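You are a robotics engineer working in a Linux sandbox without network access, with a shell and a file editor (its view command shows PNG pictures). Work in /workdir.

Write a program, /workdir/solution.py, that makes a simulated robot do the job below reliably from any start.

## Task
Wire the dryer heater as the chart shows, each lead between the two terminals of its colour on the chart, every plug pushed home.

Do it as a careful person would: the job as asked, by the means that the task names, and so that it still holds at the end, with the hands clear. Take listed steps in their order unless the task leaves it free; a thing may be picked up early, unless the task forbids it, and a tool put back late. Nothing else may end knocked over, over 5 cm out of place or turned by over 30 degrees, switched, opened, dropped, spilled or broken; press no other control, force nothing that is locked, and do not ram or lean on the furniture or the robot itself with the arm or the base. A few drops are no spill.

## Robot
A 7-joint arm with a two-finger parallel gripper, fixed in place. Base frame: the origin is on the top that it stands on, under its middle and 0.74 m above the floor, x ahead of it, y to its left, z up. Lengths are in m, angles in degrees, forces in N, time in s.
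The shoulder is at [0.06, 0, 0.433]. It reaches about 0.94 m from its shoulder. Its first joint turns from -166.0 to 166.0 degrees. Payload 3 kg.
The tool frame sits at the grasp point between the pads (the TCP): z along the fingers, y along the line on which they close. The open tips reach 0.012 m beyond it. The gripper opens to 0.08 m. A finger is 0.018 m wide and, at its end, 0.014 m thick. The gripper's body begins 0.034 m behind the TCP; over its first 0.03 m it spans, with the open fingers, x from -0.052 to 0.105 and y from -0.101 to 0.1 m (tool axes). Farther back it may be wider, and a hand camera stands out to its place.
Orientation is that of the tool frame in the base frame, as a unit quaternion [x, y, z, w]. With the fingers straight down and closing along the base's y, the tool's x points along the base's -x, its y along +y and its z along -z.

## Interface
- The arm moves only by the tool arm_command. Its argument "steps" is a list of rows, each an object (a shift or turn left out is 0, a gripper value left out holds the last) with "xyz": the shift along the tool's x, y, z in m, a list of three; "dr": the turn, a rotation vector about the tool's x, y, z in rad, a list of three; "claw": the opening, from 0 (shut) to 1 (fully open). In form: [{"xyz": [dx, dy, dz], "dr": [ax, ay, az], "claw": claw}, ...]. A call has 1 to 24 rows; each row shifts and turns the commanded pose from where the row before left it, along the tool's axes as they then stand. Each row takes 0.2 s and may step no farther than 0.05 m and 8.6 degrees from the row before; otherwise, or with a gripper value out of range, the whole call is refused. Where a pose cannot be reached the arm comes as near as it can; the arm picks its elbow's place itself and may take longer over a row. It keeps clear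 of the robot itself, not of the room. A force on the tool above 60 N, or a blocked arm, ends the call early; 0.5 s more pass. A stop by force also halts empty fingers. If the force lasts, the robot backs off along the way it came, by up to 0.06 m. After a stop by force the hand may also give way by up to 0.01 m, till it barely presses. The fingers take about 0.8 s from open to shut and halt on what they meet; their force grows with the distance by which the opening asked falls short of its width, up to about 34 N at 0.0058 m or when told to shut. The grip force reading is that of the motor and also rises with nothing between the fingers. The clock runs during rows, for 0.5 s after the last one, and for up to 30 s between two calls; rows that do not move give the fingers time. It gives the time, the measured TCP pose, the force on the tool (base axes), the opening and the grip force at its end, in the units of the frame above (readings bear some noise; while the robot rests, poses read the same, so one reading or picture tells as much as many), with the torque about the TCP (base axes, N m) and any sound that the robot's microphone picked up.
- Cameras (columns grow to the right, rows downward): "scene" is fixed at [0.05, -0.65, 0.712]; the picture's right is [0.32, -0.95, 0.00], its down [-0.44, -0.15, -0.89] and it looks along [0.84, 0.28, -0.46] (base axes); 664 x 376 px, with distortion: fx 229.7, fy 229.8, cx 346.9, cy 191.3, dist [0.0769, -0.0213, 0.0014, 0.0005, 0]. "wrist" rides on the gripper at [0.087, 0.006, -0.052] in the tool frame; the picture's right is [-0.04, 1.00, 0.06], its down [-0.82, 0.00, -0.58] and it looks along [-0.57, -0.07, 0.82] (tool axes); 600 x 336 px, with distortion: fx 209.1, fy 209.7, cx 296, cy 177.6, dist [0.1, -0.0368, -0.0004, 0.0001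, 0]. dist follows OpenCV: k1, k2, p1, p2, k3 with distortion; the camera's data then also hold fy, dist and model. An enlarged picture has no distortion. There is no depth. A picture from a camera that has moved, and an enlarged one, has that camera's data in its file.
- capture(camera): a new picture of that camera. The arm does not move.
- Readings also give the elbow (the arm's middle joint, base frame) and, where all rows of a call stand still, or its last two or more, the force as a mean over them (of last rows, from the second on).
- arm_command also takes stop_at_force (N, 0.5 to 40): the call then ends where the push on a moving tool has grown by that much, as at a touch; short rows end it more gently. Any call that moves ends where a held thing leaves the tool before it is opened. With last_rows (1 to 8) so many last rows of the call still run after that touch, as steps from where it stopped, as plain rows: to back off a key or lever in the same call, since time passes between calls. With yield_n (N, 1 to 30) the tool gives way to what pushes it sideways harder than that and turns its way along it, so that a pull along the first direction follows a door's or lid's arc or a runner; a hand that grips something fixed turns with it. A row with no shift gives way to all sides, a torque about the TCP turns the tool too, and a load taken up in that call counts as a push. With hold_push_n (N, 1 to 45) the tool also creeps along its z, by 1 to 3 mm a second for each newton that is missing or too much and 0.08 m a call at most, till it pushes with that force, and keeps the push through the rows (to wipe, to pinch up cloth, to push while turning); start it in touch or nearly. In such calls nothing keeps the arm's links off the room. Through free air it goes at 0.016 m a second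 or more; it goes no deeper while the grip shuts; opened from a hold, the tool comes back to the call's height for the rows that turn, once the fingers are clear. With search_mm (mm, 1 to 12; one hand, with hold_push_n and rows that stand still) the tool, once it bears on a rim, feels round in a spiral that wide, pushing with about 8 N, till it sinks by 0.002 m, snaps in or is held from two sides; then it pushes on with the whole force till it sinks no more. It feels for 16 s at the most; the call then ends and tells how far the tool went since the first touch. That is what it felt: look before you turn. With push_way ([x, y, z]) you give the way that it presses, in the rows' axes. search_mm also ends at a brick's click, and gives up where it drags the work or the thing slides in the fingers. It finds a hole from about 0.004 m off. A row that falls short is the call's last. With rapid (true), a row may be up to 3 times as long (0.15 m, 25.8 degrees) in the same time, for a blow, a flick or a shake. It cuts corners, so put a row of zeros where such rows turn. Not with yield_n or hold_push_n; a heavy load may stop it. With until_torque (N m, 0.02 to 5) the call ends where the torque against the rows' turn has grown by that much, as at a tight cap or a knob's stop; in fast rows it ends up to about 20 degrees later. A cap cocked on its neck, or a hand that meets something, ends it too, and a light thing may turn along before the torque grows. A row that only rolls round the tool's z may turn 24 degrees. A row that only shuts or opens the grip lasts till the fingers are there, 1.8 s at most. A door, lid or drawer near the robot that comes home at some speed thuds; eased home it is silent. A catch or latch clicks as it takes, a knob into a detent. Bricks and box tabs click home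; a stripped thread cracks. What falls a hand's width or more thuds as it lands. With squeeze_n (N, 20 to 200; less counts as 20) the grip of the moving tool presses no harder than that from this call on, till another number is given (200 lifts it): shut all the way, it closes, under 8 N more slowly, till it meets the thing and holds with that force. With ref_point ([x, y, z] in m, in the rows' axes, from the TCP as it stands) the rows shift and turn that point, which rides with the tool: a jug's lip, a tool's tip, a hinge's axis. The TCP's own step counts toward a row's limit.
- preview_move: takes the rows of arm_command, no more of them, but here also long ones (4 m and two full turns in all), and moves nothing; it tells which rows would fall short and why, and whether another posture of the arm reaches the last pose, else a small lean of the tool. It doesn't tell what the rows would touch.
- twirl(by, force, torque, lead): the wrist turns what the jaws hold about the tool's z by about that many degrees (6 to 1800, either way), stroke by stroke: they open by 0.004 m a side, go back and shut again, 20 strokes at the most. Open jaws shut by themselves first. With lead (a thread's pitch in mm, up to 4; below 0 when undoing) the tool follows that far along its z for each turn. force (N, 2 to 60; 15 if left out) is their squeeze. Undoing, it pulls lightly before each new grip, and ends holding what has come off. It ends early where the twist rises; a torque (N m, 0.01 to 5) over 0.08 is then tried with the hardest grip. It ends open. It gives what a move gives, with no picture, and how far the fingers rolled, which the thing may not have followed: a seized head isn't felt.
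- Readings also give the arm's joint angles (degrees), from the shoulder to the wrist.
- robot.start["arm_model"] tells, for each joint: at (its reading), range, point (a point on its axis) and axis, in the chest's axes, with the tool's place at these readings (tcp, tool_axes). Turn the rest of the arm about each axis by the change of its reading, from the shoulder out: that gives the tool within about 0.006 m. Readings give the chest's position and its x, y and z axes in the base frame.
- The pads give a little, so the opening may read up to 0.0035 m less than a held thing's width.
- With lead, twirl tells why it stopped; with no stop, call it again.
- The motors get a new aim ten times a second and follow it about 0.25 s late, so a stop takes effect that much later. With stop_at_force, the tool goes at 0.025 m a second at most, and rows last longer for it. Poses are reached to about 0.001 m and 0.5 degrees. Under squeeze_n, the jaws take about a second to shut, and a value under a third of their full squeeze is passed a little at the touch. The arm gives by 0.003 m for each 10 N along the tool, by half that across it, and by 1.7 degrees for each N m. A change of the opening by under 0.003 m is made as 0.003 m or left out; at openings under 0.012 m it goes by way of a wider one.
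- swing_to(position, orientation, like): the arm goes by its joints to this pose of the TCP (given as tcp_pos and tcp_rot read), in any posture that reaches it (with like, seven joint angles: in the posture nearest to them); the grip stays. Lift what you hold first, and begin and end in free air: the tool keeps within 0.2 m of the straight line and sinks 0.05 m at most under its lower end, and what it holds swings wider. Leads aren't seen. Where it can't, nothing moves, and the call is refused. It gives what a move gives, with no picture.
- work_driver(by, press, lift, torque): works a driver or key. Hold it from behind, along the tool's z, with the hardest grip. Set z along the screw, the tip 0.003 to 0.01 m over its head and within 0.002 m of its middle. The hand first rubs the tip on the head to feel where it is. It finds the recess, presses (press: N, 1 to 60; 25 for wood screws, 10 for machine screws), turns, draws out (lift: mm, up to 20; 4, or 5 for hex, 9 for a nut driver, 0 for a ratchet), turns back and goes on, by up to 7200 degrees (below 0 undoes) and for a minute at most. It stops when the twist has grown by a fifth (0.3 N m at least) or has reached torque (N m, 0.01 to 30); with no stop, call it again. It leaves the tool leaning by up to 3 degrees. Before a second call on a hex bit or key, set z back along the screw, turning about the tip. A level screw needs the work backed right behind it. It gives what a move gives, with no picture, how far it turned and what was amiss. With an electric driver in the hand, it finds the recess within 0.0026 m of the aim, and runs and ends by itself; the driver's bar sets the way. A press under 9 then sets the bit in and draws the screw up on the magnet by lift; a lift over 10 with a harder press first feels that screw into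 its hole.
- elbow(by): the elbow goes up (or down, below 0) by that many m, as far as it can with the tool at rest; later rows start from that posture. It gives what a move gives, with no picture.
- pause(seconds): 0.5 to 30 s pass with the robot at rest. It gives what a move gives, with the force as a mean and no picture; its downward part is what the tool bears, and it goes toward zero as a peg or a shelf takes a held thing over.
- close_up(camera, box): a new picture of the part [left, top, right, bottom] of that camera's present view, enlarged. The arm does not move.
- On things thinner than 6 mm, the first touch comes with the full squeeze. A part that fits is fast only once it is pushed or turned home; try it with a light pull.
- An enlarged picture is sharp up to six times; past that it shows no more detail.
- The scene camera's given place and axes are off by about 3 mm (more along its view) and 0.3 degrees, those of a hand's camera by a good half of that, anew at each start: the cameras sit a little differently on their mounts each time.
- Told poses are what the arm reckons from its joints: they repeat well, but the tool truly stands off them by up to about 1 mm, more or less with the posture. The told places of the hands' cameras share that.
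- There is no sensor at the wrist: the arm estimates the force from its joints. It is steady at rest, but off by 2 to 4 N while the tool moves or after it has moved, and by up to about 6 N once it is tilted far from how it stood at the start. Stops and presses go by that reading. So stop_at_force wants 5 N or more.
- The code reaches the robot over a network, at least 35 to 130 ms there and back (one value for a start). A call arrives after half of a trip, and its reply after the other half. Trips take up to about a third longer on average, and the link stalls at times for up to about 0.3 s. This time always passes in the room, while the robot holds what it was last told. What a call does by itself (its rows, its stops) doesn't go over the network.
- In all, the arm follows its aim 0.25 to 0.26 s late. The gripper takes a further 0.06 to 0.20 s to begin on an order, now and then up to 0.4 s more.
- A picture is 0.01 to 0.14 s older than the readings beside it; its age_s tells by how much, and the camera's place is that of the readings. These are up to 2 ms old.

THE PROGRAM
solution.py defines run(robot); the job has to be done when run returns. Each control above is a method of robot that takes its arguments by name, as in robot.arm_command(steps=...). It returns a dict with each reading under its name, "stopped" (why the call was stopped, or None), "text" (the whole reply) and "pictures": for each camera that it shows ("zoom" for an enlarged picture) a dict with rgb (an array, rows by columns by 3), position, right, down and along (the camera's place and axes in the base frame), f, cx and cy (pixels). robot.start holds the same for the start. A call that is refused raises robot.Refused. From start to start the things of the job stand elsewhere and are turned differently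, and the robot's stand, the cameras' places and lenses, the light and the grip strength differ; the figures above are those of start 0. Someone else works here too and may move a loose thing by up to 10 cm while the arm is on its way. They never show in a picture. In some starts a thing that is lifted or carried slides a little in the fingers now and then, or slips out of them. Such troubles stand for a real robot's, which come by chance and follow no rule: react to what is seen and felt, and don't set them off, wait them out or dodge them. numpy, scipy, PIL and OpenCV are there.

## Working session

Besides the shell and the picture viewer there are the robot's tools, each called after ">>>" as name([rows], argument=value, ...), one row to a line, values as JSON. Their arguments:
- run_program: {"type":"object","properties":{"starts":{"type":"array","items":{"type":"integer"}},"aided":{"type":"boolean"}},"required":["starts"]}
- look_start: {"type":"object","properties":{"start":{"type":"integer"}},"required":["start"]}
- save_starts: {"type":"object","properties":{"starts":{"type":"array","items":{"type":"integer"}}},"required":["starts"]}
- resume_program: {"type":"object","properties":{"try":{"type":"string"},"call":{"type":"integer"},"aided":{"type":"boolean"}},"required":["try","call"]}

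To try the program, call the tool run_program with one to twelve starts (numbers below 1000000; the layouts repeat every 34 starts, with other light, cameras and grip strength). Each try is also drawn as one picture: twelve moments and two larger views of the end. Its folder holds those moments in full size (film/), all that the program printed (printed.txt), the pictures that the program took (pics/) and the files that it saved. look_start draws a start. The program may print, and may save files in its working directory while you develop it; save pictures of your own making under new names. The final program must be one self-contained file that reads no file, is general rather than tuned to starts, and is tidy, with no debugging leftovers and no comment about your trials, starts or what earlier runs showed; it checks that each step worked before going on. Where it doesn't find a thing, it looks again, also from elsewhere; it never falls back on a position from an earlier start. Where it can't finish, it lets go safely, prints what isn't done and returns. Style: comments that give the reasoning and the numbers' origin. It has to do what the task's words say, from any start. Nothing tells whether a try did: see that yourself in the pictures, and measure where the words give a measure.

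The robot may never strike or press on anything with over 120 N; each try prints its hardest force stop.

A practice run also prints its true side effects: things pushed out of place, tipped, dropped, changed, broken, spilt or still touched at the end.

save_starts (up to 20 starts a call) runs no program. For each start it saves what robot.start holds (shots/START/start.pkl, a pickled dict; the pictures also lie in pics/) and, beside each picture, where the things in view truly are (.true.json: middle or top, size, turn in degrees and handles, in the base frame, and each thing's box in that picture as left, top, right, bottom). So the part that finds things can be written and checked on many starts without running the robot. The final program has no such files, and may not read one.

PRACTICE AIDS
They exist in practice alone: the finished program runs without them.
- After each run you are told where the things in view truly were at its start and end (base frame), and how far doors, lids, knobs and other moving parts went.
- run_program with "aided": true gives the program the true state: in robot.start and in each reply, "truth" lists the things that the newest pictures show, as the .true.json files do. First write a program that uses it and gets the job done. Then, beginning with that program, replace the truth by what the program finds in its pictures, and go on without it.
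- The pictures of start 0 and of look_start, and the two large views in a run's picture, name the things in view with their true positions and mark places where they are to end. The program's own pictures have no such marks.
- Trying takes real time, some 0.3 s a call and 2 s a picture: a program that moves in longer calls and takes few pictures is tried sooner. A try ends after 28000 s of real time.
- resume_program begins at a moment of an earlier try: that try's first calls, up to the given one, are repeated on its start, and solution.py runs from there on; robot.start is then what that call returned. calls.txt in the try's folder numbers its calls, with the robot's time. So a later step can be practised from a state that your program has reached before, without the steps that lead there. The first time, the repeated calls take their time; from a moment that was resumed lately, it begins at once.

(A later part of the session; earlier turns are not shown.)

View /tmp/m.png

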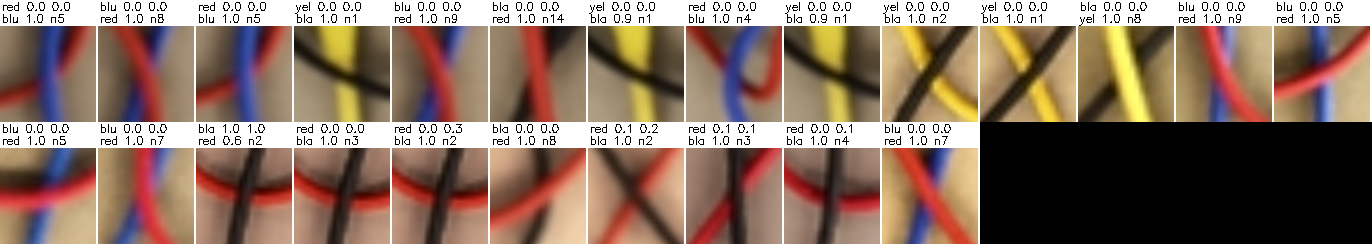

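```bash
cd /workdir/dev; cat p6_plan.py
```

```text
# ---------------------------------------------------------------- choosing the next move

GRIP_BEHIND = 2.5 * MM      # from the barrel's middle, so that the pads stay off the socket's block
# A springy cord lets its free plug rest this far to the side of the seated one. Nearer, the plug
# is pushed up to the heater and under its own cord; farther off, it is drawn along.
SPREAD = 0.12, 0.19
LEAST_LEAN = -4             # at a socket, a hand that leans farther ahead rests on the heater's lid
STRAINED = 30               # a posture that costs more has several joints at their ends
CLEARLY = 0.7               # a plug in plain view scores over this; shadows and crossings do not


class Hold:
    """A way to take a lead at `point`: by the plug, or `distance` down its cord.

    `way` is the yaw toward the pin there. The hand faces `skew` off that, backward if near 180.
    """

    def __init__(self, plug, point, way, distance, skew, lean):
        self.plug, self.point, self.way, self.distance = plug, point, way, distance
        self.skew, self.lean, self.yaw = skew, lean, way + skew
        self.axes = tool_axes(self.yaw, lean)
        self.slant = wrap(2 * skew) / 2
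        self.level_lean = lean - np.degrees(np.arcsin(plug.axis[2]))
        self.direct = distance == 0 and abs(skew) < 90 and lean >= LEAST_LEAN
        # Shutting pads turn a skew plug straight; the opening leaves 3.5 mm on each side of it.
        slant = np.radians(abs(self.slant))
        self.opening = 2 * (PAD_HALF * np.tan(slant) + PLUG_RADIUS / np.cos(slant) + 3.5 * MM)
        self.cost = self.clutter = self.tries = 0
        self.onward = []

    def place(self, level):
        """The TCP with the fingertips at this height, over the hold."""
        lean = np.radians(self.lean)
        depth = FINGER_TIP * np.cos(lean) + PAD_HALF * abs(np.sin(lean))
        place = self.point - heading(self.yaw) * (depth - PLUG_RADIUS) * np.tan(lean)
        return np.array([place[0], place[1], level + depth])


def plug_holds(plug):
    point = plug.middle - plug.axis * GRIP_BEHIND
    return [Hold(plug, point, yaw_of(plug.axis), 0, skew + back, lean)
            for skew in range(-30, 31, 10) for back in (0, 180)
            for lean in (0, 10, LEAST_LEAN, -12)]


def cord_holds(plug):
    """Holds on the half of the cord that is nearer to this plug."""
    holds = []
    for count, (point, way) in enumerate(plug.cord[::2]):
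        distance = np.linalg.norm(plug.cord[0][0] - plug.middle) + 0.01 * count
        if 0.03 < distance < CORD / 2:
            holds += [Hold(plug, point, way, distance, skew + back, lean)
                      for skew in (0, -20, 20, -40, 40) for back in (0, 180)
                      for lean in (0, 12, -20, -35)]
    return holds


class Planner:
    """Surveys the bench and weighs the moves. A cost of 1 is about the trouble of an extra move."""

    def __init__(self, arm, heater):
        self.arm, self.heater = arm, heater
        self.bench = Bench(heater)
        self.plugs, self.clearances, self.tried = [], [], []
        self.sides = itertools.cycle([(-0.18, -0.15), (0.18, -0.15), (0, -0.26)])

    def lookout(self, x, y, height=SURVEY):
        """The tool pose at this height with the camera over (x, y) before the heater."""
        # With this lean the fingers are seen against the heater and hide none of the bench.
        axes = tool_axes(self.heater.yaw, -25)
        place = self.heater.over(self.heater.at(x, y, 0) - axes @ self.arm.camera_place, height)
        # The arm is at ease from 0.3 to 0.65 m before its shoulder.
        farther = np.clip(reach_of(place), 0.3, 0.65) - reach_of(place)
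        return place + heading(yaw_of(place - SHOULDER)) * farther, axes

    def look_down(self, x, y):
        """The bench and the loose plugs as seen from that lookout."""
        arm, heater = self.arm, self.heater
        arm.travel(*self.lookout(x, y))
        arm.settle()
        bench, wanted = Bench(heater, self.bench.front), heater.wanted()
        side = np.sign(heater.local(SHOULDER)[0])
        for middle in (x, x + 0.3 * side, x - 0.3 * side):
            keep('survey', (middle - x, sorted(heater.seated)))
            view = arm.close_up(heater.box((middle - 0.17, middle + 0.17), (-0.3, 0.04), (0,)))
            bench.add(view.hide(heater.fixtures()))
            plugs = [plug for colour in wanted for plug in bench.plugs(colour)[:wanted[colour]]]
            if sum(plug.score > CLEARLY for plug in plugs) == sum(wanted.values()):
                break
        plugs += [plug for colour in wanted for plug in bench.hidden_plugs(colour)]
        dbg('SURVEY', *[f'{COLOURS[p.colour][:3]}{(heater.local(p.middle)[:2] / MM).round()}{wrap(yaw_of(p.axis) - heater.yaw):.0f}/{p.score:.2f}' for p in plugs], 'front', round(bench.front, 3))
        return bench, plugs

    def survey(self):
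        """Looks from above, and from one side too if some lead shows no plug clearly."""
        self.bench, self.plugs = above = self.look_down(0, -0.15)
        if set(self.heater.wanted()) - {plug.colour for plug in self.plugs if plug.score > CLEARLY}:
            self.bench, self.plugs = max(above, self.look_down(*next(self.sides)),
                                         key=lambda look: sum(plug.score + 0.1 for plug in look[1]))
        self.bench.drop_shadows()
        others = [np.delete(self.bench.leads, colour, -1).any(-1) for colour in range(len(COLOURS))]
        self.clearances = [ndimage.distance_transform_edt(~leads) * MM for leads in others]

    def clutter(self, hold, maps):
        """How much cord (1: one right across a finger) is where the fingers come down and shut."""
        heater = self.heater
        reach = hold.opening / 2 + FINGER_THICK
        across = np.arange(-reach, reach, 2 * MM)
        offsets = lattice(0, heading(hold.yaw), np.arange(-10, 11, 2) * MM, hold.axes[:, 1], across)
        points = np.array([heater.over(hold.point, z) + offsets for z in np.arange(3, 44, 5) * MM])
        # A cord can only be where each view that sees the place shows its colour.
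        shown, seen = map(np.array, zip(*(bench.may_hold(points) for bench in maps)))
        cords = shown.any(0) & (shown | ~seen).all(0)
        # What the survey shows along the line of the hold is the thing to be held.
        aside = abs((maps[0].behind(points) - maps[0].behind(hold.point)) @ heading(hold.way + 90))
        cords[0] &= aside[0, ..., None] > (CORD_RADIUS if hold.distance else PLUG_RADIUS) + 2.5 * MM
        cords[1:, ..., hold.plug.colour] &= aside[1:] > PLUG_RADIUS + 4 * MM
        between = (abs(across) < hold.opening / 2 + 3 * MM)[:, None]
        lying = cords[0].any(-1) * np.where(between, 2, 0.5)
        # A wired lead's cord hangs in the air; between the fingers it would catch above the pads.
        wired = sorted({heater.chart[index] for index in heater.seated})
        hanging = cords[1:][..., wired].any((0, -1)) * np.where(between, 1.5, 0.2)
        # A finger that lands on another plug stays too high to grip.
        barrels = np.array([plug.middle + plug.axis * along * MM - hold.point for plug in self.plugs
                            for along in (-14, -7, 0, 7) if plug.score and plug is not hold.plug])
        apart = abs(barrels.reshape(-1, 3) @ tool_axes(hold.yaw)[:, :2]) - (PAD_HALF, reach)
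        return (lying + hanging).sum() / 15 + 2.5 * (apart.max(1) < PLUG_RADIUS + 2 * MM).any()

    def rate(self, holds, maps):
        """The holds for which the hand has room, the best first."""
        rated = []
        for hold in holds:
            place = hold.place(self.heater.level)
            room = self.heater.room(place, hold.axes)
            if room < 4 * MM or not 0.15 < reach_of(place) < 0.76:
                continue
            hold.clutter = self.clutter(hold, maps)
            hold.cost = (0.35 * (hold.slant / 30) ** 2 + abs(hold.lean) / 100
                         + 0.4 * (wrap(hold.yaw - self.heater.yaw) / 180) ** 2
                         + 0.4 * ramp(room, 12 * MM, 4 * MM) + 0.8 * hold.clutter
                         + (not hold.direct) + 5 * hold.distance
                         + 2 * max(0.8 - hold.plug.score, 0))
            # The socket has to right a plug that cannot be held level.
            hold.cost += hold.direct * max(LEAST_LEAN - hold.level_lean, 0) / 15
            # A lead that still lies where it was tried before calls for another hold.
            for earlier in self.tried:
                if (earlier.plug.colour == hold.plug.colour
                        and np.linalg.norm(earlier.point - hold.point) < 0.015):
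                    hold.tries += 1
                    hold.cost += 0.7 + 0.7 * (abs(wrap(earlier.yaw - hold.yaw)) < 8)
            rated.append(hold)
        return sorted(rated, key=lambda hold: hold.cost)

    def mate(self, plug):
        """The x and y of the lead's other end, and its side: 1 if to this plug's right, or -1."""
        right = np.cross(plug.axis, UP)
        mate = self.heater.anchor(plug.colour)
        if mate is None:
            mate = next((other.middle for other in self.plugs
                         if other.colour == plug.colour and other is not plug),
                        plug.middle + right * plug.bend() * 0.055)
        leaning = plug.bend() + np.clip((mate - plug.middle) @ right / 0.03, -0.5, 0.5)
        return *self.heater.local(mate)[:2], 1 if leaning > 0 else -1

    def awkward(self, colour, x, y):
        """The cost of a plug's lying there: near other cords, near the heater, or out of reach."""
        spot = self.heater.at(x, y, 0)
        return (1.5 * ramp(self.clearances[colour][self.bench.cells(spot)], 0.055, 0.015)
                + ramp(y, -0.15, -0.08) * (abs(x) < 0.23)
                + 1.5 * ramp(abs(reach_of(spot) - 0.48), 0.2, 0.28))

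    def buries(self, colour, plug):
        """What it costs if this lead, once wired, keeps the hand from a plug of another lead."""
        heater = self.heater
        x, y, _ = heater.local(plug.middle)
        ends, own = (SOCKET_X[np.equal(heater.chart, lead)] * heater.scale
                     for lead in (colour, plug.colour))
        x = np.clip(x, own[0] - SPREAD[1], own[1] + SPREAD[1])
        # Its cord hangs in a loop up to 0.19 m long; the fingers need 0.03 m beside that, and the
        # hand's body, 0.1 m to each side, must stay behind its plugs.
        loop = np.ptp(ends) / 2 * np.sqrt(ramp(y, -0.2, -0.05)) + 0.03
        covered = y > -0.21 and abs(x - ends.mean()) < loop
        hemmed_in = y > -0.052 and abs(x - ends).min() < 0.11
        # Within 0.06 m of the heater, not even the plug's cord comes out from under the loop.
        return 2.0 if covered and y > -0.06 else 1.1 * (covered or hemmed_in)

    def burial(self, first=None, spared=None):
        """The cost of the plugs that get buried in the best order of the leads."""
        orders = itertools.permutations({plug.colour for plug in self.plugs})
        return min(sum(self.buries(earlier, plug) for plug in self.plugs if plug.colour != spared
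                       for earlier in order[:order.index(plug.colour)])
                   for order in orders if first in (None, order[0]))

    def socket_for(self, plug):
        """What plugging it in now costs the other plugs; the best socket; the x to go by way of."""
        heater = self.heater
        sockets = heater.open_sockets(plug.colour)
        if len(sockets) == 1:
            # A lead that is begun is finished first, unless that is very troublesome.
            return -3, sockets[0], []
        buried = self.burial(first=plug.colour)
        x, y, side = self.mate(plug)
        options = []
        for index in sockets:
            offset = x - SOCKET_X[index] * heater.scale
            crossed = side * offset < -0.03
            way = -side if crossed else side
            pushed = np.clip(way * offset, *SPREAD) - way * offset
            behind = np.clip(np.clip(y, -0.15, -0.09), y - abs(pushed), y + abs(pushed))
            # Spread first by a detour, the lead pushes its free plug aside instead of ahead.
            detour = [np.clip(x - way * SPREAD[1], -0.19, 0.19)] if pushed > 0 else []
            options.append((buried + 1.5 * crossed + 12 * max(pushed, 0) + abs(pushed)
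                            + self.awkward(plug.colour, x + way * pushed, behind), index, detour))
        return min(options)

    def spots(self, plug):
        """Where a plug could be laid to be taken anew, the best first: (cost, x, y, its yaw)."""
        heater, spots = self.heater, []
        mate_x, mate_y, side = self.mate(plug)
        anchored = heater.anchor(plug.colour) is not None
        goal_x = SOCKET_X[heater.open_sockets(plug.colour)].mean()
        # A loose lead reaches 0.16 m behind its plugs, and only its bend may pass the bench's edge.
        least_y = min(max(self.bench.front + (0.07 if anchored else 0.14), -0.2), -0.08)
        for x, y in itertools.product(np.linspace(-0.3, 0.3, 41), np.arange(least_y, -0.07, 0.01)):
            spread = side * (mate_x - x)
            if anchored:
                # It springs round to point away from the cord's bend, 0.13 m behind the other plug.
                yaw = yaw_of([y - mate_y + 0.13, 0.7 * (mate_x - x)])
                unrest = abs(np.clip(abs(spread), *SPREAD) - abs(spread))
            else:
                yaw, unrest = 0, max(0.07 - spread, 0)
            cost = (self.awkward(plug.colour, x, y) + 1.5 * ramp(unrest, 0, 0.1)
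                    + 2 * np.linalg.norm(heater.at(x, y, 0) - plug.middle)
                    + 2 * abs(x - goal_x) * (not anchored)
                    + (wrap(heater.yaw + yaw - yaw_of(plug.axis)) / 120) ** 2)
            spots.append((cost, x, y, heater.yaw + yaw))
        return sorted(spots)

    def destination(self, hold):
        """Where to carry a hold so that its plug comes to lie well; None if nowhere is safe."""
        heater, plug = self.heater, hold.plug
        anchor = heater.anchor(plug.colour)
        spots, offset = self.spots(plug)[:150], hold.point - plug.middle
        for (_, x, y, yaw), twist in itertools.product(spots, (0, -30, 30, -60, 60)):
            spot, turn = heater.at(x, y, PLUG_RADIUS), yaw + twist - yaw_of(plug.axis)
            point = spot + Rotation.from_rotvec(UP * np.radians(turn)).apply(offset)
            # The cord bends before the plug follows; a taut cord would pull the other plug out.
            point += unit(spot - plug.middle) * 0.25 * hold.distance
            span = 0 if anchor is None else np.linalg.norm(point - anchor) + hold.distance
            if (np.linalg.norm(spot - plug.middle) < 0.03 + 0.2 * hold.distance
                    or heater.local(point)[1] < self.bench.front + 0.025
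                    or not 0.22 < reach_of(point) < 0.72 or span > CORD - 0.02):
                continue
            straightened = hold.skew - hold.slant
            goal = Hold(plug, point, hold.way + turn, hold.distance, straightened, hold.lean)
            if heater.room(goal.place(heater.level), goal.axes) > 8 * MM:
                return goal
        return None

    def effort(self, hold):
        """What the hold costs the arm (inf: it can't); notes the pose that it can go on to."""
        arm, heater = self.arm, self.heater
        down = hold.place(heater.level)
        poses = [(heater.over(down), hold.axes), (down, hold.axes)]
        joints, strain = arm.kinematics.posture(poses, arm.joints)
        if strain > STRAINED:
            return np.inf
        if hold.direct:
            socket = heater.socket(self.socket_for(hold.plug)[1])
            goal = socket - heater.inward * BARREL, tool_axes(heater.yaw, hold.lean)
        elif laid := self.destination(hold):
            goal = laid.place(heater.level), laid.axes
        else:
            return np.inf
        if "no clear posture" in arm.shortfall(poses):
            return np.inf
        # Turning the long way round twists a plug's cord, and flings a lead held by its cord about.
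        long_way = 0.8 if hold.direct else 2.5
        onward = arm.kinematics.posture([*poses, goal], arm.joints)
        if onward[1] < strain + 10:
            hold.onward, (joints, strain), long_way = [goal], onward, 0
        return long_way + max(strain - 4, 0) / 15 + 0.5 * ramp(abs(joints[4]), 80, 120)

    def choose(self):
        """The best hold on any loose lead that the arm can take up, or None."""
        holds = []
        for plug in self.plugs:
            plugged = laid = self.socket_for(plug)[0]
            moves = sum(hold.plug.colour == plug.colour and not hold.direct for hold in self.tried)
            # Where every order buries some lead wholly, it pays to draw that one out beforehand.
            spared = self.burial(spared=plug.colour)
            if spared + 3 < self.burial() and not moves:
                laid = min(spared, plugged)
            options = cord_holds(plug) + (plug_holds(plug) if plug.score else [])
            for hold in self.rate(options, [self.bench]):
                # Laying a lead anew promises less with each time that it was done.
                hold.cost += plugged if hold.direct else laid + 0.15 * moves
                holds.append(hold)
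        best, least = None, np.inf
        for hold in sorted(holds, key=lambda hold: hold.cost)[:400]:
            if hold.cost >= least:
                break
            hold.cost += self.effort(hold)
            if hold.cost < least:
                best, least = hold, hold.cost
        return best
```

```bash
cd /workdir/dev; cat p7_wire.py
```

```text
# ---------------------------------------------------------------- wiring

TUG = 12        # a pull that no loose lead gives, and twice the force reading's drift
PUSH = 53       # the hardest push that stays under the arm's own stop at 60 N
ROUNDS = 40     # eight plugs, with four spare moves for each


class Wiring:
    def __init__(self, arm, heater):
        self.arm, self.heater = arm, heater
        self.planner = Planner(arm, heater)
        self.proud = set()

    # ------------------------------------------------------------ taking a lead

    def look_at(self, point):
        self.arm.settle()
        keep('close', point)
        return self.arm.close_up(point + corners([(-0.045, 0.045), (-0.045, 0.045), (0,)]))

    def refind_cord(self, hold, maps):
        """The hold moved to where all views agree on its cord, which may be off the bench."""
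        ray = maps[0].camera - hold.point
        aside, rises = np.arange(-12, 13) * MM, np.arange(-4, 45, 2) * MM
        flat = lattice(hold.point, heading(hold.way), np.arange(-6, 7) * MM,
                       heading(hold.way + 90), aside)
        points = np.array([flat + ray * rise / ray[2] for rise in rises])
        share = np.min([np.where(bench.seen, smooth(bench.shares[..., hold.plug.colour], 1.5), 0.5)
                        [bench.cells(bench.behind(points))].mean(-1) for bench in maps], axis=0)
        likely = share - 10 * abs(aside) - 3 * rises[:, None]
        best = np.unravel_index(likely.argmax(), likely.shape)
        dbg('CORD', round(aside[best[1]] / MM), round(rises[best[0]] / MM), round(float(share[best]), 2))
        if share[best] < 0.25:
            return []
        point = points[best].mean(0)
        return [Hold(hold.plug, point, hold.way, hold.distance, hold.skew, hold.lean)]

    def refind_plug(self, hold, views):
        """The holds of this kind on the plug as two close views show it."""
        plug = fit_plug(hold.plug, views)
        dbg('FIT', (self.heater.local(plug.middle) / MM).round(1), 'yaw %.0f pitch %.1f score %.2f' % (wrap(yaw_of(plug.axis) - self.heater.yaw), np.degrees(plug.axis[2]), plug.score))
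        if plug.score < 0.45 or not -2 * MM < plug.middle[2] - self.heater.level < 0.06:
            return []
        hold.plug.middle, hold.plug.axis = plug.middle, plug.axis
        return [other for other in plug_holds(hold.plug)
                if other.direct == hold.direct and abs(other.skew - hold.skew) < 90]

    def aim(self, hold):
        """Goes over the hold and corrects it from close by; None if the lead isn't there."""
        arm, heater, planner = self.arm, self.heater, self.planner
        down = hold.place(heater.level)
        above = heater.over(down)
        # A second view, from the side on which the arm is more at ease, gives heights.
        beside = min((above + side * hold.axes[:, 1] for side in (-0.08, 0.08)),
                     key=lambda at: abs(reach_of(at) - 0.5) + (heater.room(at, hold.axes) < 0.01))
        poses = [(above, hold.axes), (down, hold.axes), *hold.onward]
        views, maps = [], [planner.bench]
        for place in (beside, above):
            if not arm.travel(place, hold.axes, poses):
                return None
            views.append(self.look_at(hold.point).hide(heater.fixtures()))
            maps.append(Bench(heater, planner.bench.front))
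            maps[-1].add(views[-1])
        holds = self.refind_cord(hold, maps) if hold.distance else self.refind_plug(hold, views)
        for better in planner.rate(holds, maps)[:6]:
            dbg('BETTER', better.skew, better.lean, round(better.clutter, 2))
            if better.clutter > hold.clutter + 1 + hold.tries:
                break
            down = better.place(heater.level - 2 * MM)
            if not arm.shortfall([(heater.over(down), better.axes), (down, better.axes)]):
                return better
        return None

    def take(self, hold):
        """Lowers the fingers till they touch, and shuts them; whether they hold something."""
        arm, heater = self.arm, self.heater
        arm.grip(hold.opening)
        # What lies on other cords is gripped at its own height.
        raised = hold.point[2] - heater.level > PLUG_RADIUS + 5 * MM
        level = hold.point[2] - PLUG_RADIUS - 3 * MM if raised else heater.level - 4 * MM
        if not (arm.move(heater.over(hold.place(0)), hold.axes)
                and arm.move(heater.over(hold.place(0), CARRY), hold.axes, step=0.02)):
            return False
        arm.move(hold.place(level + 0.018), hold.axes, stop_at_force=9)
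        if arm.stopped:
            dbg('EARLY')
            return False
        # The bench is hard, so it is met at 6 mm/s. The force reading may drift by the first of
        # these limits, so an early stop is tried again.
        for force in (6, 9):
            arm.move(hold.place(level), hold.axes, step=1.2 * MM, stop_at_force=force)
            height = arm.place[2] - hold.place(hold.point[2])[2]
            dbg('TOUCH', ((arm.place - hold.place(heater.level)) / MM).round(1), round(height / MM, 1))
            if height < -1.5 * MM:
                break
        # Fingertips that rest on a cord still reach just below a plug's axis.
        if height > MM * bool(hold.distance):
            return False
        arm.shift(UP * 0.7 * MM)
        arm.grip(0)
        dbg('GRIP', arm.opening)
        return arm.opening > MM

    def holds_plug(self):
        # The pads give by 1.4 mm; a cord pinched beside the barrel adds over 2 mm.
        return abs(self.arm.opening + 1.4 * MM - 2 * PLUG_RADIUS * self.heater.scale) < 1.3 * MM

    def withdraw(self, height):
        """Rises with open fingers to a `height` at which a cord caught on one of them is taut."""
        arm, heater = self.arm, self.heater
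        start, axes = heater.over(arm.place, CARRY), arm.axes
        arm.move(start, stop_at_force=TUG)
        arm.grip(FULL_OPENING)
        # A caught cord slips off sideways, but only to one side.
        for aside in (0, 0.1, -0.1, 0.18, -0.18):
            if aside:
                arm.travel(start, axes, stop_at_force=TUG)
                if heater.room(start + aside * axes[:, 1], axes) > 4 * MM:
                    arm.travel(start + aside * axes[:, 1], axes, stop_at_force=TUG)
            arm.move(heater.over(arm.place), stop_at_force=TUG)
            if not arm.stopped:
                arm.travel(*self.planner.lookout(0, -0.15, height), stop_at_force=TUG)
            if not arm.stopped:
                return
            dbg('SNAG', aside)
        raise Stuck("a cord is caught on a finger")

    def let_go(self):
        """Sets down what is held, if there is room, and withdraws."""
        arm, heater = self.arm, self.heater
        # A bent cord springs up by some 40 mm, and must not land on the ledge above a pad.
        down = heater.over(arm.place, FINGER_TIP + (5 if self.holds_plug() else 30) * MM)
        if arm.is_shut() and arm.opening > MM and heater.room(down, arm.axes) > 4 * MM:
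            arm.move(down, step=5 * MM, stop_at_force=8)
            arm.grip(FULL_OPENING if heater.room(down, arm.axes) > 0.03 else 0.025)
        else:
            arm.grip(max(arm.opening, 0.02))
        self.withdraw(SOCKET_Z + CORD + 0.08)

    def carry(self, place, axes, then):
        """Carries what is held to over `place`. If the lead is held back, it returns: False."""
        arm, heater = self.arm, self.heater
        start, start_axes = arm.place, arm.axes
        # From beside the heater the way leads out before its corner first.
        out = start - heater.inward * max(heater.local(start)[1] + 0.035, 0)
        if (arm.move(heater.over(start, CARRY), stop_at_force=TUG)
                and arm.move(heater.over(out, CARRY), stop_at_force=TUG)
                and arm.travel(heater.over(place, CARRY), axes, [(then, axes)], stop_at_force=TUG)):
            return True
        dbg('HELD BACK', arm.stopped)
        if arm.stopped:
            arm.travel(heater.over(out, arm.place[2] - heater.level), start_axes, stop_at_force=TUG)
        return False

    def lay_down(self, hold):
        """Brings what is held to where its plug is easy to take."""
        goal = self.planner.destination(hold)
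        if goal is not None and self.arm.opening > MM:
            dbg('LAY', (self.heater.local(goal.point) / MM).round()[:2], round(wrap(goal.yaw - self.heater.yaw)))
            down = goal.place(self.heater.level + 3 * MM)
            self.carry(down, goal.axes, down)
        self.let_go()

    # ------------------------------------------------------------ plugging in

    def push(self, mouth, axes, limit, twists=()):
        """Pushes till the plug snaps home (True), the TCP is `limit` past `mouth`, or with PUSH."""
        arm, inward = self.arm, self.heater.inward
        way = axes.T @ inward
        for _ in range(30):
            depth, force = (arm.place - mouth) @ inward, -arm.force @ inward
            dbg('  push %.1f %.1f' % (depth / MM, force), ((arm.place - mouth) @ self.heater.axes.T / MM).round(1)[::2], arm.heard)
            if "snap" in arm.heard or depth > limit or force > PUSH:
                break
            # The arm and the pads give, so each millimetre adds about 2 N.
            rows = [{"xyz": (way * MM).tolist()}]
            arm.command(rows * 3 if force < 33 else
                        rows + [{"dr": (way * np.radians(twist)).tolist()} for twist in twists])
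        dbg('PUSH %.1f %.0fN' % (depth / MM, force), arm.heard)
        # Eased off, the hand doesn't spring forward when the fingers open.
        arm.command([{"xyz": (way * (arm.force @ inward) * 0.15 * MM).tolist()}] * 2)
        return "snap" in arm.heard

    def plug_in(self, hold, index, detour):
        """Pushes the held plug into its socket; False, still holding it, if it finds no hole."""
        arm, heater, inward = self.arm, self.heater, self.heater.inward
        ahead = GRIP_BEHIND + (BARREL / 2 + PIN) * heater.scale
        tip = hold.point - tool_axes(hold.yaw, hold.lean - hold.level_lean)[:, 0] * ahead
        # The pin's tip in tool axes; the pads have centred it between them.
        tip = arm.axes.T @ (tip - arm.place) * [1, 0, 1]
        axes = tool_axes(heater.yaw, np.clip(hold.level_lean, LEAST_LEAN, 20))
        mouth = heater.socket(index) - axes @ tip
        before = mouth - inward * 6 * MM

        def entered():
            # The socket begins to resist 5 mm in; a pin that stops well before is on its face.
            x, y, z = heater.axes @ (arm.place - mouth)
            return "snap" in arm.heard or y > 3 * MM and np.hypot(x, z) < 8 * MM

        stops = [heater.at(x, -0.055, 0) for x in detour] + [before - inward * 0.01]
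        dbg('VIA %.0f' % (detour[0] / MM) if detour else '')
        if not (all(self.carry(stop, axes, mouth) for stop in stops) and self.holds_plug()
                and arm.move(before, axes, stop_at_force=TUG)):
            return False
        arm.heard.discard("snap")
        arm.settle()
        arm.move(mouth + inward * PIN, axes, step=2 * MM, stop_at_force=9)
        dbg('ENTER', index + 1, ((arm.place - mouth) @ heater.axes.T / MM).round(1))
        if not entered() and self.holds_plug():
            arm.command([{}] * 5, hold_push_n=15, search_mm=6, push_way=(axes.T @ inward).tolist())
            dbg('SEARCH', ((arm.place - mouth) @ heater.axes.T / MM).round(1), str(arm.stopped)[17:30])
        if not (entered() and self.holds_plug()):
            arm.shift(inward * ((before - arm.place) @ inward), step=0.01)
            return False
        heater.seated.add(index)
        # Twisted to and fro, a tight plug goes in with a third less force.
        if not self.push(mouth, axes, PIN + 6 * MM, twists=(3, 3, -3, -3, -3, -3, 3, 3)):
            self.proud.add(index)
            self.press_home(index)
        return True

    def press_home(self, index):
        """Pushes on the barrel's rear shoulder, where the pads cannot slide as on its sides."""
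        arm, heater = self.arm, self.heater
        axes = tool_axes(heater.yaw)
        # The TCP when the plug is home, with the pads' lower half behind the barrel.
        behind = BARREL * heater.scale + PAD_HALF
        home = heater.socket(index) + UP * 4 * MM - heater.inward * behind
        arm.grip(20 * MM)
        if arm.move(home - heater.inward * (PIN + 2 * MM), axes, step=0.01, stop_at_force=TUG):
            arm.grip(6 * MM)
            arm.heard.discard("snap")
            if self.push(home, axes, 2.5 * MM):
                self.proud.discard(index)
            dbg('PRESS', arm.opening)

    def leave_socket(self):
        # The fingers open no wider than the gap between two seated plugs allows.
        self.arm.grip(20 * MM)
        self.withdraw(SURVEY)

    def gap(self, index):
        """How far the plug stands out from its socket; None if the socket is seen to be empty."""
        arm, heater = self.arm, self.heater
        socket, inward = heater.socket(index), heater.inward
        home = Plug(heater.chart[index], socket - inward * BARREL * heater.scale / 2, inward)
        for aside in (0, 0.03, -0.03):
            place = heater.over(socket) - 0.04 * inward + aside * heater.right
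            arm.travel(place, tool_axes(heater.yaw))
            view = self.look_at(home.middle)
            plug = sight_plug(view, home, 12 * MM, (0,))
            dbg('GAP', index + 1, ((plug.middle - home.middle) @ heater.axes.T / MM).round(1), round(plug.score, 2))
            if plug.score > 0.45:
                return (home.middle - plug.middle) @ inward
            if find_ring(view, heater, socket, 2 * MM) is not None:
                return None
        return 0

    def check(self, sockets):
        """Looks at these plugs, and presses again on any that stands proud."""
        for index in sorted(sockets):
            gap = self.gap(index)
            # A tight plug sticks 3.5 mm short of home. A dark barrel may be seen as far off its
            # place, so a plug that was heard to snap is given the benefit of the doubt.
            allowed = (1.5 if index in self.proud else 4.5) * MM
            self.proud.discard(index)
            if gap is None:
                self.heater.seated.discard(index)
            elif gap > allowed:
                self.proud.add(index)
                self.press_home(index)
                self.leave_socket()

    # ------------------------------------------------------------ the whole job

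    def work_on(self, planned):
        """Plugs in what is held there, or else lays it down better."""
        dbg('HOLD', COLOURS[planned.plug.colour], (self.heater.local(planned.point)[:2] / MM).round(), 'dist', round(planned.distance / MM), 'skew', planned.skew, 'lean', planned.lean, 'cost %.2f clutter %.2f' % (planned.cost, planned.clutter), 'GUESS' * int(planned.plug.score == 0))
        _, index, detour = self.planner.socket_for(planned.plug)
        hold = self.aim(planned)
        if hold is None:
            dbg('FAILED')
            return
        if not self.take(hold):
            dbg('FAILED')
            self.let_go()
        elif hold.direct and self.holds_plug() and self.plug_in(hold, index, detour):
            self.leave_socket()
            self.check(self.proud & {index})
        else:
            self.lay_down(hold)

    def wire(self):
        """Goes on till all eight plugs are seen to be home."""
        arm, heater, planner = self.arm, self.heater, self.planner
        idle = 0
        for _ in range(ROUNDS):
            planner.survey()
            hold = planner.choose()
            idle = idle + 1 if hold is None else 0
            if hold is not None:
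                self.work_on(hold)
                planner.tried.append(hold)
            # A plug that is pulled out pops.
            if idle == 1 or "pop" in arm.heard or not heater.wanted():
                dbg('CHECK', arm.heard)
                arm.heard.clear()
                self.check(heater.seated)
                if not self.unfinished():
                    return
            # By now the bench has been seen from every lookout.
            if idle > 3:
                raise Stuck("no lead was found that the hand can take")
        raise Stuck(f"{ROUNDS} moves were not enough")

    def unfinished(self):
        return sorted(set(range(8)) - self.heater.seated | self.proud)

    def stand_clear(self):
        """Lets go of anything that is still held, and takes the hand up and away."""
        if self.arm.is_shut():
            self.let_go()
        else:
            self.withdraw(SURVEY)


def run(robot):
    arm, wiring = Arm(robot), None
    try:
        wiring = Wiring(arm, size_up(arm))
        wiring.wire()
        print("All eight plugs are home.")
    except (Stuck, robot.Refused) as trouble:
        terminals = [index + 1 for index in (wiring.unfinished() if wiring else range(8))]
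        print(f"Terminals {terminals} are not wired: {trouble}")
    try:
        if wiring:
            wiring.stand_clear()
    except (Stuck, robot.Refused) as trouble:
        print(f"The hand is not clear of the work: {trouble}")
    dbg('END', wiring.planner.survey(), len(wiring.planner.tried)); print('rounds', len(wiring.planner.tried))
```

```bash
cd /workdir/dev; cat p4_see.py; cat ed.py; cat mk; cat final
```

```text
# ---------------------------------------------------------------- the chart and the leads

COLOURS = ("black", "red", "yellow", "blue")


def ramp(value, low, high):
    return np.clip((value - low) / (high - low), 0, 1)


def disc(radius):
    return cv2.getStructuringElement(cv2.MORPH_ELLIPSE, (2 * radius + 1,) * 2)


def grow(mask, radius):
    return cv2.dilate(mask.astype(np.uint8), disc(radius)) > 0


def evened(rgb):
    """Tones in which an edge is about as strong in shade and in glare as in plain light."""
    return np.sqrt(rgb) + 7 * ramp(rgb, 180, 255)


def colour_shares(rgb, seen):
    """How far (0 to 1) each millimetre cell of a flat map has each of the COLOURS."""
    # The bench's colour is the median over 52 mm, and ratios to it cancel light and colour cast.
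    # What is not in sight is chequered black and white, which leaves a median as it is.
    chequer = 255 * (np.indices(seen.shape) // 4).sum(0) % 510
    small = np.where(seen[..., None], rgb, chequer[..., None])[2::4, 2::4].astype(np.uint8)
    bench = cv2.resize(cv2.medianBlur(small, 13), seen.shape[::-1]).astype(np.float32)
    r, g, b = np.moveaxis((rgb + 10) / (bench + 10), -1, 0)
    light = (r + g) / 2

    def share(contrast, least):
        # An edge lies at half of the contrast nearby, or of the least that such a lead has.
        return ramp(contrast / np.maximum(cv2.dilate(contrast, disc(3)), least), 0.35, 0.6)

    red = share(r - g, 0.45) * ramp(g / r, 0.8, 0.7)
    blue = np.maximum(share(b - r, 0.7), ramp(b / r, 2.0, 2.5))
    blue *= ramp(r - 0.3 * (b - r), 0.85, 0.65)
    # The camera flattens colours near white. On a yellowish bench only a lead's rims may be
    # tinted; its middle then counts where it stands out from the shade around it.
    tint = np.minimum(r, g) - b - 0.2 * np.maximum(1 - g, 0)
    tint /= np.clip((230 - bench[..., 2]) / 120, 0.1, 1)
    ridge = share(cv2.morphologyEx(light, cv2.MORPH_TOPHAT, disc(10)), 0.27)
    ridge *= ramp(cv2.dilate(tint, disc(4)), 0.12, 0.2) * ramp(light - b, -0.2, -0.1)
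    yellow = np.maximum(ridge, ramp(tint, 0.2, 0.34)) * ramp(light - b / 4, 0.68, 0.73) * (1 - red)
    # Shade keeps the bench's warm tint; black plastic is neutral even in its highlights.
    black = ramp(light - 0.7 * (b - r), 0.56, 0.4) * ramp(light, 0.8, 0.7)
    black *= 1 - np.maximum(red, blue)
    # Closing fills the highlight, up to 4 mm wide, that runs along a barrel.
    shares = np.stack([black, red, yellow, blue], -1) * seen[..., None]
    return cv2.morphologyEx(shares, cv2.MORPH_CLOSE, disc(2))


def read_chart(view, heater):
    """The colour (an index into COLOURS) of each of the eight terminals, or None.

    The chart draws the terminals as dots in a line, in pairs like the sockets and in their order.
    """
    # Ink is what a spot lacks of the paper's red, green and blue; glare weakens all three alike.
    rgb = smooth(view.rgb, 0.7) + 10
    ink = 1 - rgb / cv2.morphologyEx(smooth(rgb, 1.5), cv2.MORPH_CLOSE, disc(15))
    inks = unit([(1, 1, 1), (0.2, 1, 1), (0, 0.2, 1), (1, 0.7, 0.1)])
    strength = ink.max(-1) * view.clear
    inked = strength > np.maximum(0.55 * cv2.dilate(strength, disc(3)), 0.12)
    depth = smooth(ndimage.distance_transform_edt(inked), 1)
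    middles = np.argwhere((depth > 2.2) & (depth == ndimage.maximum_filter(depth, 13)))
    dots = [(depth[row, column], column, row, np.argmax(inks @ ink[row, column]))
            for row, column in middles]
    (rightward,) = np.diff(view.project(heater.box((-0.1, 0.1), (0.2,), (0.15,))), axis=0)
    dots = np.array(sorted(dots, reverse=True)[:150]).reshape(-1, 4)
    size, places, colours = dots[:, 0], dots[:, 1:3], dots[:, 3].astype(int)
    for first, last in itertools.permutations(range(len(dots)), 2):
        line = places[last] - places[first]
        if line @ unit(rightward) <= 0.6 * np.linalg.norm(line):
            continue
        along = (places - places[first]) @ line / (line @ line)
        off = np.linalg.norm(places - places[first] - along[:, None] * line, axis=1)
        # Letters and the drawn wires are less than half as thick as the dots.
        usual = size[first] + along * (size[last] - size[first])
        row = np.flatnonzero((abs(along - 0.5) < 0.51) & (off < 0.6 * usual)
                             & (abs(size - usual) < 0.3 * usual))
        row = row[np.argsort(along[row])]
        if sorted(colours[row]) == [0, 0, 1, 1, 2, 2, 3, 3]:
            gaps = np.diff(along[row])
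            if (gaps[1::2] > np.maximum(gaps[:-1:2], gaps[2::2])).all() and gaps.max() < 0.25:
                return colours[row].tolist()
    return None


class Plug:
    """`middle` is the middle of the barrel; `axis` points along the pin; `score` is up to 1."""

    def __init__(self, colour, middle, axis, score=0.0):
        self.colour, self.middle, self.axis, self.score = colour, middle, axis, score
        self.cord = []

    def bend(self):
        """The leads keep their U shape: up to 1 if it bends to this plug's right, to -1 if left."""
        return np.clip(sum(yaw - self.cord[0][1] for _, yaw in self.cord[:45]) / 2000, -1, 1)


def sight_plug(view, rough, reach, turns):
    """The barrel near `rough` in one close view, in the plane through it that faces the camera.

    Its two sides are sharp edges a diameter apart, whatever the colours, highlights and shadows.
    """
    cell = 0.2 * MM
    along, across = (np.arange(-half - reach, half + reach, cell)
                     for half in (BARREL, 2 * PLUG_RADIUS))
    length, radius = round(BARREL / cell) | 1, round(PLUG_RADIUS / cell)
    inside = (abs(across) <= reach)[:, None] & (abs(along) <= reach)
    side = unit(np.cross(rough.axis, rough.middle - view.place))
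    steps = np.arange(-50, 51) * MM
    around = lattice(rough.middle, rough.axis, steps, side, steps)
    own = colour_shares(*view.sample(around))[..., rough.colour]
    best = Plug(rough.colour, rough.middle, rough.axis)
    for turn in np.radians(turns):
        axis = np.cos(turn) * rough.axis + np.sin(turn) * side
        normal = np.cos(turn) * side - np.sin(turn) * rough.axis
        points = lattice(rough.middle, axis, along, normal, across)
        rgb, seen = view.sample(points)
        root = cv2.blur(np.sqrt(rgb), (7, 1))
        step = np.linalg.norm(np.roll(root, 1, 0) - np.roll(root, -1, 0), axis=-1)
        step = np.maximum(step - cv2.blur(step, (1, 9)), 0)
        edge = cv2.blur(cv2.blur(step / (step + 0.3) * seen, (length, 1)), (25, 1))
        # The radius varies by some percent; the weaker side counts most.
        sides = np.max([np.sqrt(np.abs(np.roll(edge, a, 0) * np.roll(edge, -b, 0)))
                        for a in range(radius - 2, radius + 3) for b in (a, a + 1)], axis=0)
        cells = ((points - rough.middle) @ np.transpose([rough.axis, side]) - steps[0]) / MM
        colour = cv2.remap(own, cells.astype(np.float32), None, cv2.INTER_LINEAR)
        colour = cv2.blur(colour, (length, 2 * radius + 1))
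        score = sides * (0.3 + 0.7 * ramp(colour, 0, 0.7)) * inside
        peak = np.unravel_index(score.argmax(), score.shape)
        if score[peak] > best.score:
            best = Plug(rough.colour, points[peak], axis, float(score[peak]))
    return best


def fit_plug(plug, views):
    """The plug in space: each of two views gives a plane that holds its axis."""
    for reach, turns in ((12 * MM, np.arange(-21, 22, 1.5)), (3 * MM, np.arange(-2, 2.1, 0.4))):
        seen = [sight_plug(view, plug, reach, turns) for view in views]
        if not all(s.score for s in seen):
            return Plug(plug.colour, plug.middle, plug.axis)
        rays = [unit(s.middle - view.place) for s, view in zip(seen, views)]
        normals = [unit(np.cross(s.axis, ray)) for s, ray in zip(seen, rays)]
        axis = unit(np.cross(*normals))
        # The place along the axis is seen less sharply, so it has a tenth of the weight.
        planes = np.vstack([normals, 0.1 * np.cross(normals, rays)])
        offsets = (planes * ([s.middle for s in seen] * 2)).sum(1)
        plug = Plug(plug.colour, np.linalg.lstsq(planes, offsets, rcond=None)[0],
                    axis * np.sign(axis @ plug.axis), min(s.score for s in seen))
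    return plug


class Bench:
    """The bench as seen from above, in millimetre cells of the heater's frame."""

    XS, YS = np.arange(-640, 640) * MM, np.arange(-400, 120) * MM

    def __init__(self, heater, front=None):
        self.heater, self.front, self.camera = heater, front, None
        self.points = lattice(heater.at(0, 0, PLUG_RADIUS), heater.right, self.XS,
                              heater.inward, self.YS)
        self.shares = np.zeros(self.points.shape[:2] + (len(COLOURS),), np.float32)
        self.seen = np.zeros(self.points.shape[:2], bool)
        self.edges = np.zeros(self.points.shape[:2], np.float32)
        self.leads = self.shares > 0

    def add(self, view):
        rgb, seen = view.sample(self.points)
        self.camera = view.place
        if self.front is None:
            # The bench's front edge runs along the heater, and the floor beyond it is darker.
            rows = np.median(np.sqrt(rgb[:, abs(self.XS) < 0.15]).mean(-1), axis=1)
            drop = (rows[8:] - rows[:-8]) * (self.YS[4:-4] < -0.17)
            self.front = self.YS[4 + drop.argmax()] if drop.max() > 1 else self.YS[0]
        seen &= (self.YS > self.front + 3 * MM)[:, None]
        step = np.linalg.norm(cv2.morphologyEx(evened(rgb), cv2.MORPH_GRADIENT, disc(1)), axis=-1)
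        shares = colour_shares(rgb, seen)
        fresh = seen & ~self.seen
        self.shares[fresh], self.edges[fresh] = shares[fresh], ramp(step[fresh], 0.7, 2.2)
        self.seen |= seen
        # Leads, unlike patches of light and shade, have sharp edges.
        self.leads = self.shares * cv2.dilate(self.edges, disc(2))[..., None] > 0.5

    def drop_shadows(self):
        """Clears the map of what is under 45 mm long or is a dark seam along a coloured lead."""
        black, coloured = self.leads[..., 0].copy(), self.leads[..., 1:].any(-1)
        self.leads[..., 0] &= ~grow(coloured, 3)
        for colour, lead in enumerate(np.moveaxis(self.leads, -1, 0)):
            # Growing by 6 mm joins a cord's pieces where another one crosses it.
            labels, _ = ndimage.label(grow(lead, 6))
            cores = labels * (lead if colour else lead & ~grow(coloured, 6))
            boxes = enumerate(ndimage.find_objects(cores), 1)
            lead &= np.isin(labels, [label for label, box in boxes
                                     if box and np.hypot(*lead[box].shape) > 45])
        self.leads[..., 0] = black & grow(self.leads[..., 0], 8)

    def cells(self, points):
        x, y, _ = np.moveaxis(self.heater.local(points), -1, 0)
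        return (np.clip(np.rint((y - self.YS[0]) / MM).astype(int), 0, len(self.YS) - 1),
                np.clip(np.rint((x - self.XS[0]) / MM).astype(int), 0, len(self.XS) - 1))

    def behind(self, points):
        """The spots of the map against which points over the bench are seen."""
        rays = points - self.camera
        return self.camera + rays * (self.points[0, 0, 2] - self.camera[2]) / rays[..., 2:]

    def may_hold(self, points):
        """For points over the bench: which colours of lead show there; whether they are seen."""
        cells = self.cells(self.behind(points))
        return self.leads[cells], self.seen[cells][..., None]

    def likeness(self, own, maybe, middles, axis):
        """How much (up to 1) the map looks like a plug along `axis` at each of the `middles`."""
        def shade(layer, along, across):
            offsets = lattice(0, axis, along, np.cross(UP, axis), across) * MM * self.heater.scale
            return layer[self.cells(middles[:, None, None] + offsets)]

        # Millimetres from the barrel's middle. A highlight on one side makes it look narrower.
        length = range(-10, 11, 4)
        barrel = np.mean([shade(maybe, length, (-half, half)).min(1) for half in (3, 4)], (0, 2))
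        flanks = shade(own, length, (-9, -7, 7, 9)).mean((1, 2))
        front = shade(own, (17, 20), (-5, -3.5, 3.5, 5)).mean((1, 2))
        beyond_pin = shade(own, (29, 33, 37), (-3, 0, 3)).max(1).mean(1)
        boot = shade(maybe, (-15, -18, -21, -24), (-1, 1)).mean((1, 2))
        cord = shade(maybe, (-29, -33, -37), (-4, -2, 0, 2, 4)).max(1).mean(1)
        sides = np.minimum(*(shade(self.edges, length, side * np.arange(5, 8)).max(1).mean(1)
                             for side in (-1, 1)))
        shape = barrel * (2 + boot + cord) / 4 - 0.3 * flanks - 0.5 * front - 0.15 * beyond_pin
        coloured = ramp(shade(own, length, (-3, 0, 3)).mean((1, 2)), 0.2, 0.6)
        return shape * coloured * (0.3 + 0.7 * sides)

    def plugs(self, colour):
        """The loose plugs of a colour, the clearest first."""
        own = self.shares[..., colour]
        # Blurred by 3 mm a cord keeps half of its colour, a barrel nine tenths.
        middles = self.points[::2, ::2][smooth(own, 3)[::2, ::2] > 0.55]
        # Another lead that lies across a plug speaks neither for it nor against it.
        maybe = np.maximum(own, 0.7 * self.shares.max(-1))
        axes = [heading(yaw) for yaw in range(0, 360, 6)]
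        scores, found = np.array([self.likeness(own, maybe, middles, axis) for axis in axes]), []
        while scores.size and scores.max() > 0.42:
            turn, best = np.unravel_index(scores.argmax(), scores.shape)
            plug = Plug(colour, middles[best], axes[turn], scores.max())
            rear = plug.middle - plug.axis * (BARREL / 2 + BOOT)
            plug.cord = self.trace(colour, rear, yaw_of(plug.axis))
            found.append(plug)
            along = (middles - middles[best]) @ axes[turn]
            across = (middles - middles[best]) @ np.cross(UP, axes[turn])
            scores[:, (abs(along) < 24 * MM) & (abs(across) < 9 * MM)] = 0
        return found

    def trace(self, colour, point, yaw):
        """A cord from a plug's rear on, each 5 mm as far as it is seen: (point, yaw toward it)."""
        own = smooth(np.maximum(self.shares[..., colour], 0.4 * self.shares.max(-1)), 1)
        turns, path = np.arange(-33, 34, 3), []
        while len(path) < 75:
            ways = np.array([-heading(yaw + turn) for turn in turns])
            ahead = own[self.cells(point + np.arange(3, 14, 2)[:, None, None] * MM * ways)].mean(0)
            best = np.argmax(ahead - 0.002 * abs(turns))
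            if ahead[best] < 0.42:
                break
            point, yaw = point + 5 * MM * ways[best], yaw + turns[best]
            path.append((point, yaw))
        return path

    def hidden_plugs(self, colour):
        """Where the cord from a seated plug leads: a guess for when its other plug is not seen."""
        anchor = self.heater.anchor(colour)
        path = [] if anchor is None else self.trace(colour, self.behind(anchor), self.heater.yaw)
        if len(path) < 20:
            return []
        end, yaw = path[-1]
        plug = Plug(colour, end - heading(yaw) * max(CORD - 5 * MM * len(path), 0), -heading(yaw))
        plug.cord = [(point, yaw + 180) for point, yaw in reversed(path)]
        return [plug]
import glob
def sub(a,b):
    hits=[f for f in sorted(glob.glob('/workdir/dev/p[0-9]*.py')) if a in open(f).read()]
    assert len(hits)==1 and open(hits[0]).read().count(a)==1,(hits,a)
    s=open(hits[0]).read();open(hits[0],'w').write(s.replace(a,b))
#!/bin/bash
cd /workdir; cat dev/p[0-9]*.py "$@" dev/rec.py > solution.py; python3 -m pyflakes solution.py 2>/dev/null; python3 -m py_compile solution.py
#!/usr/bin/env python3
import glob,re,sys
s=''.join(open(f).read() for f in sorted(glob.glob('/workdir/dev/p[0-9]*.py')))
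s=''.join(l for l in s.splitlines(True) if not re.match(r'\s*(dbg|keep)\(',l)).replace('Refused as e:','Refused:')
assert 'dbg' not in s and 'keep(' not in s
out=sys.argv[1] if len(sys.argv)>1 else '/workdir/solution.py'
open(out,'w').write(s);compile(s,out,'exec')
for k,l in enumerate(s.splitlines(),1):
    if len(l)>100: print(k,l)
print(len(s.splitlines()),'lines')
```

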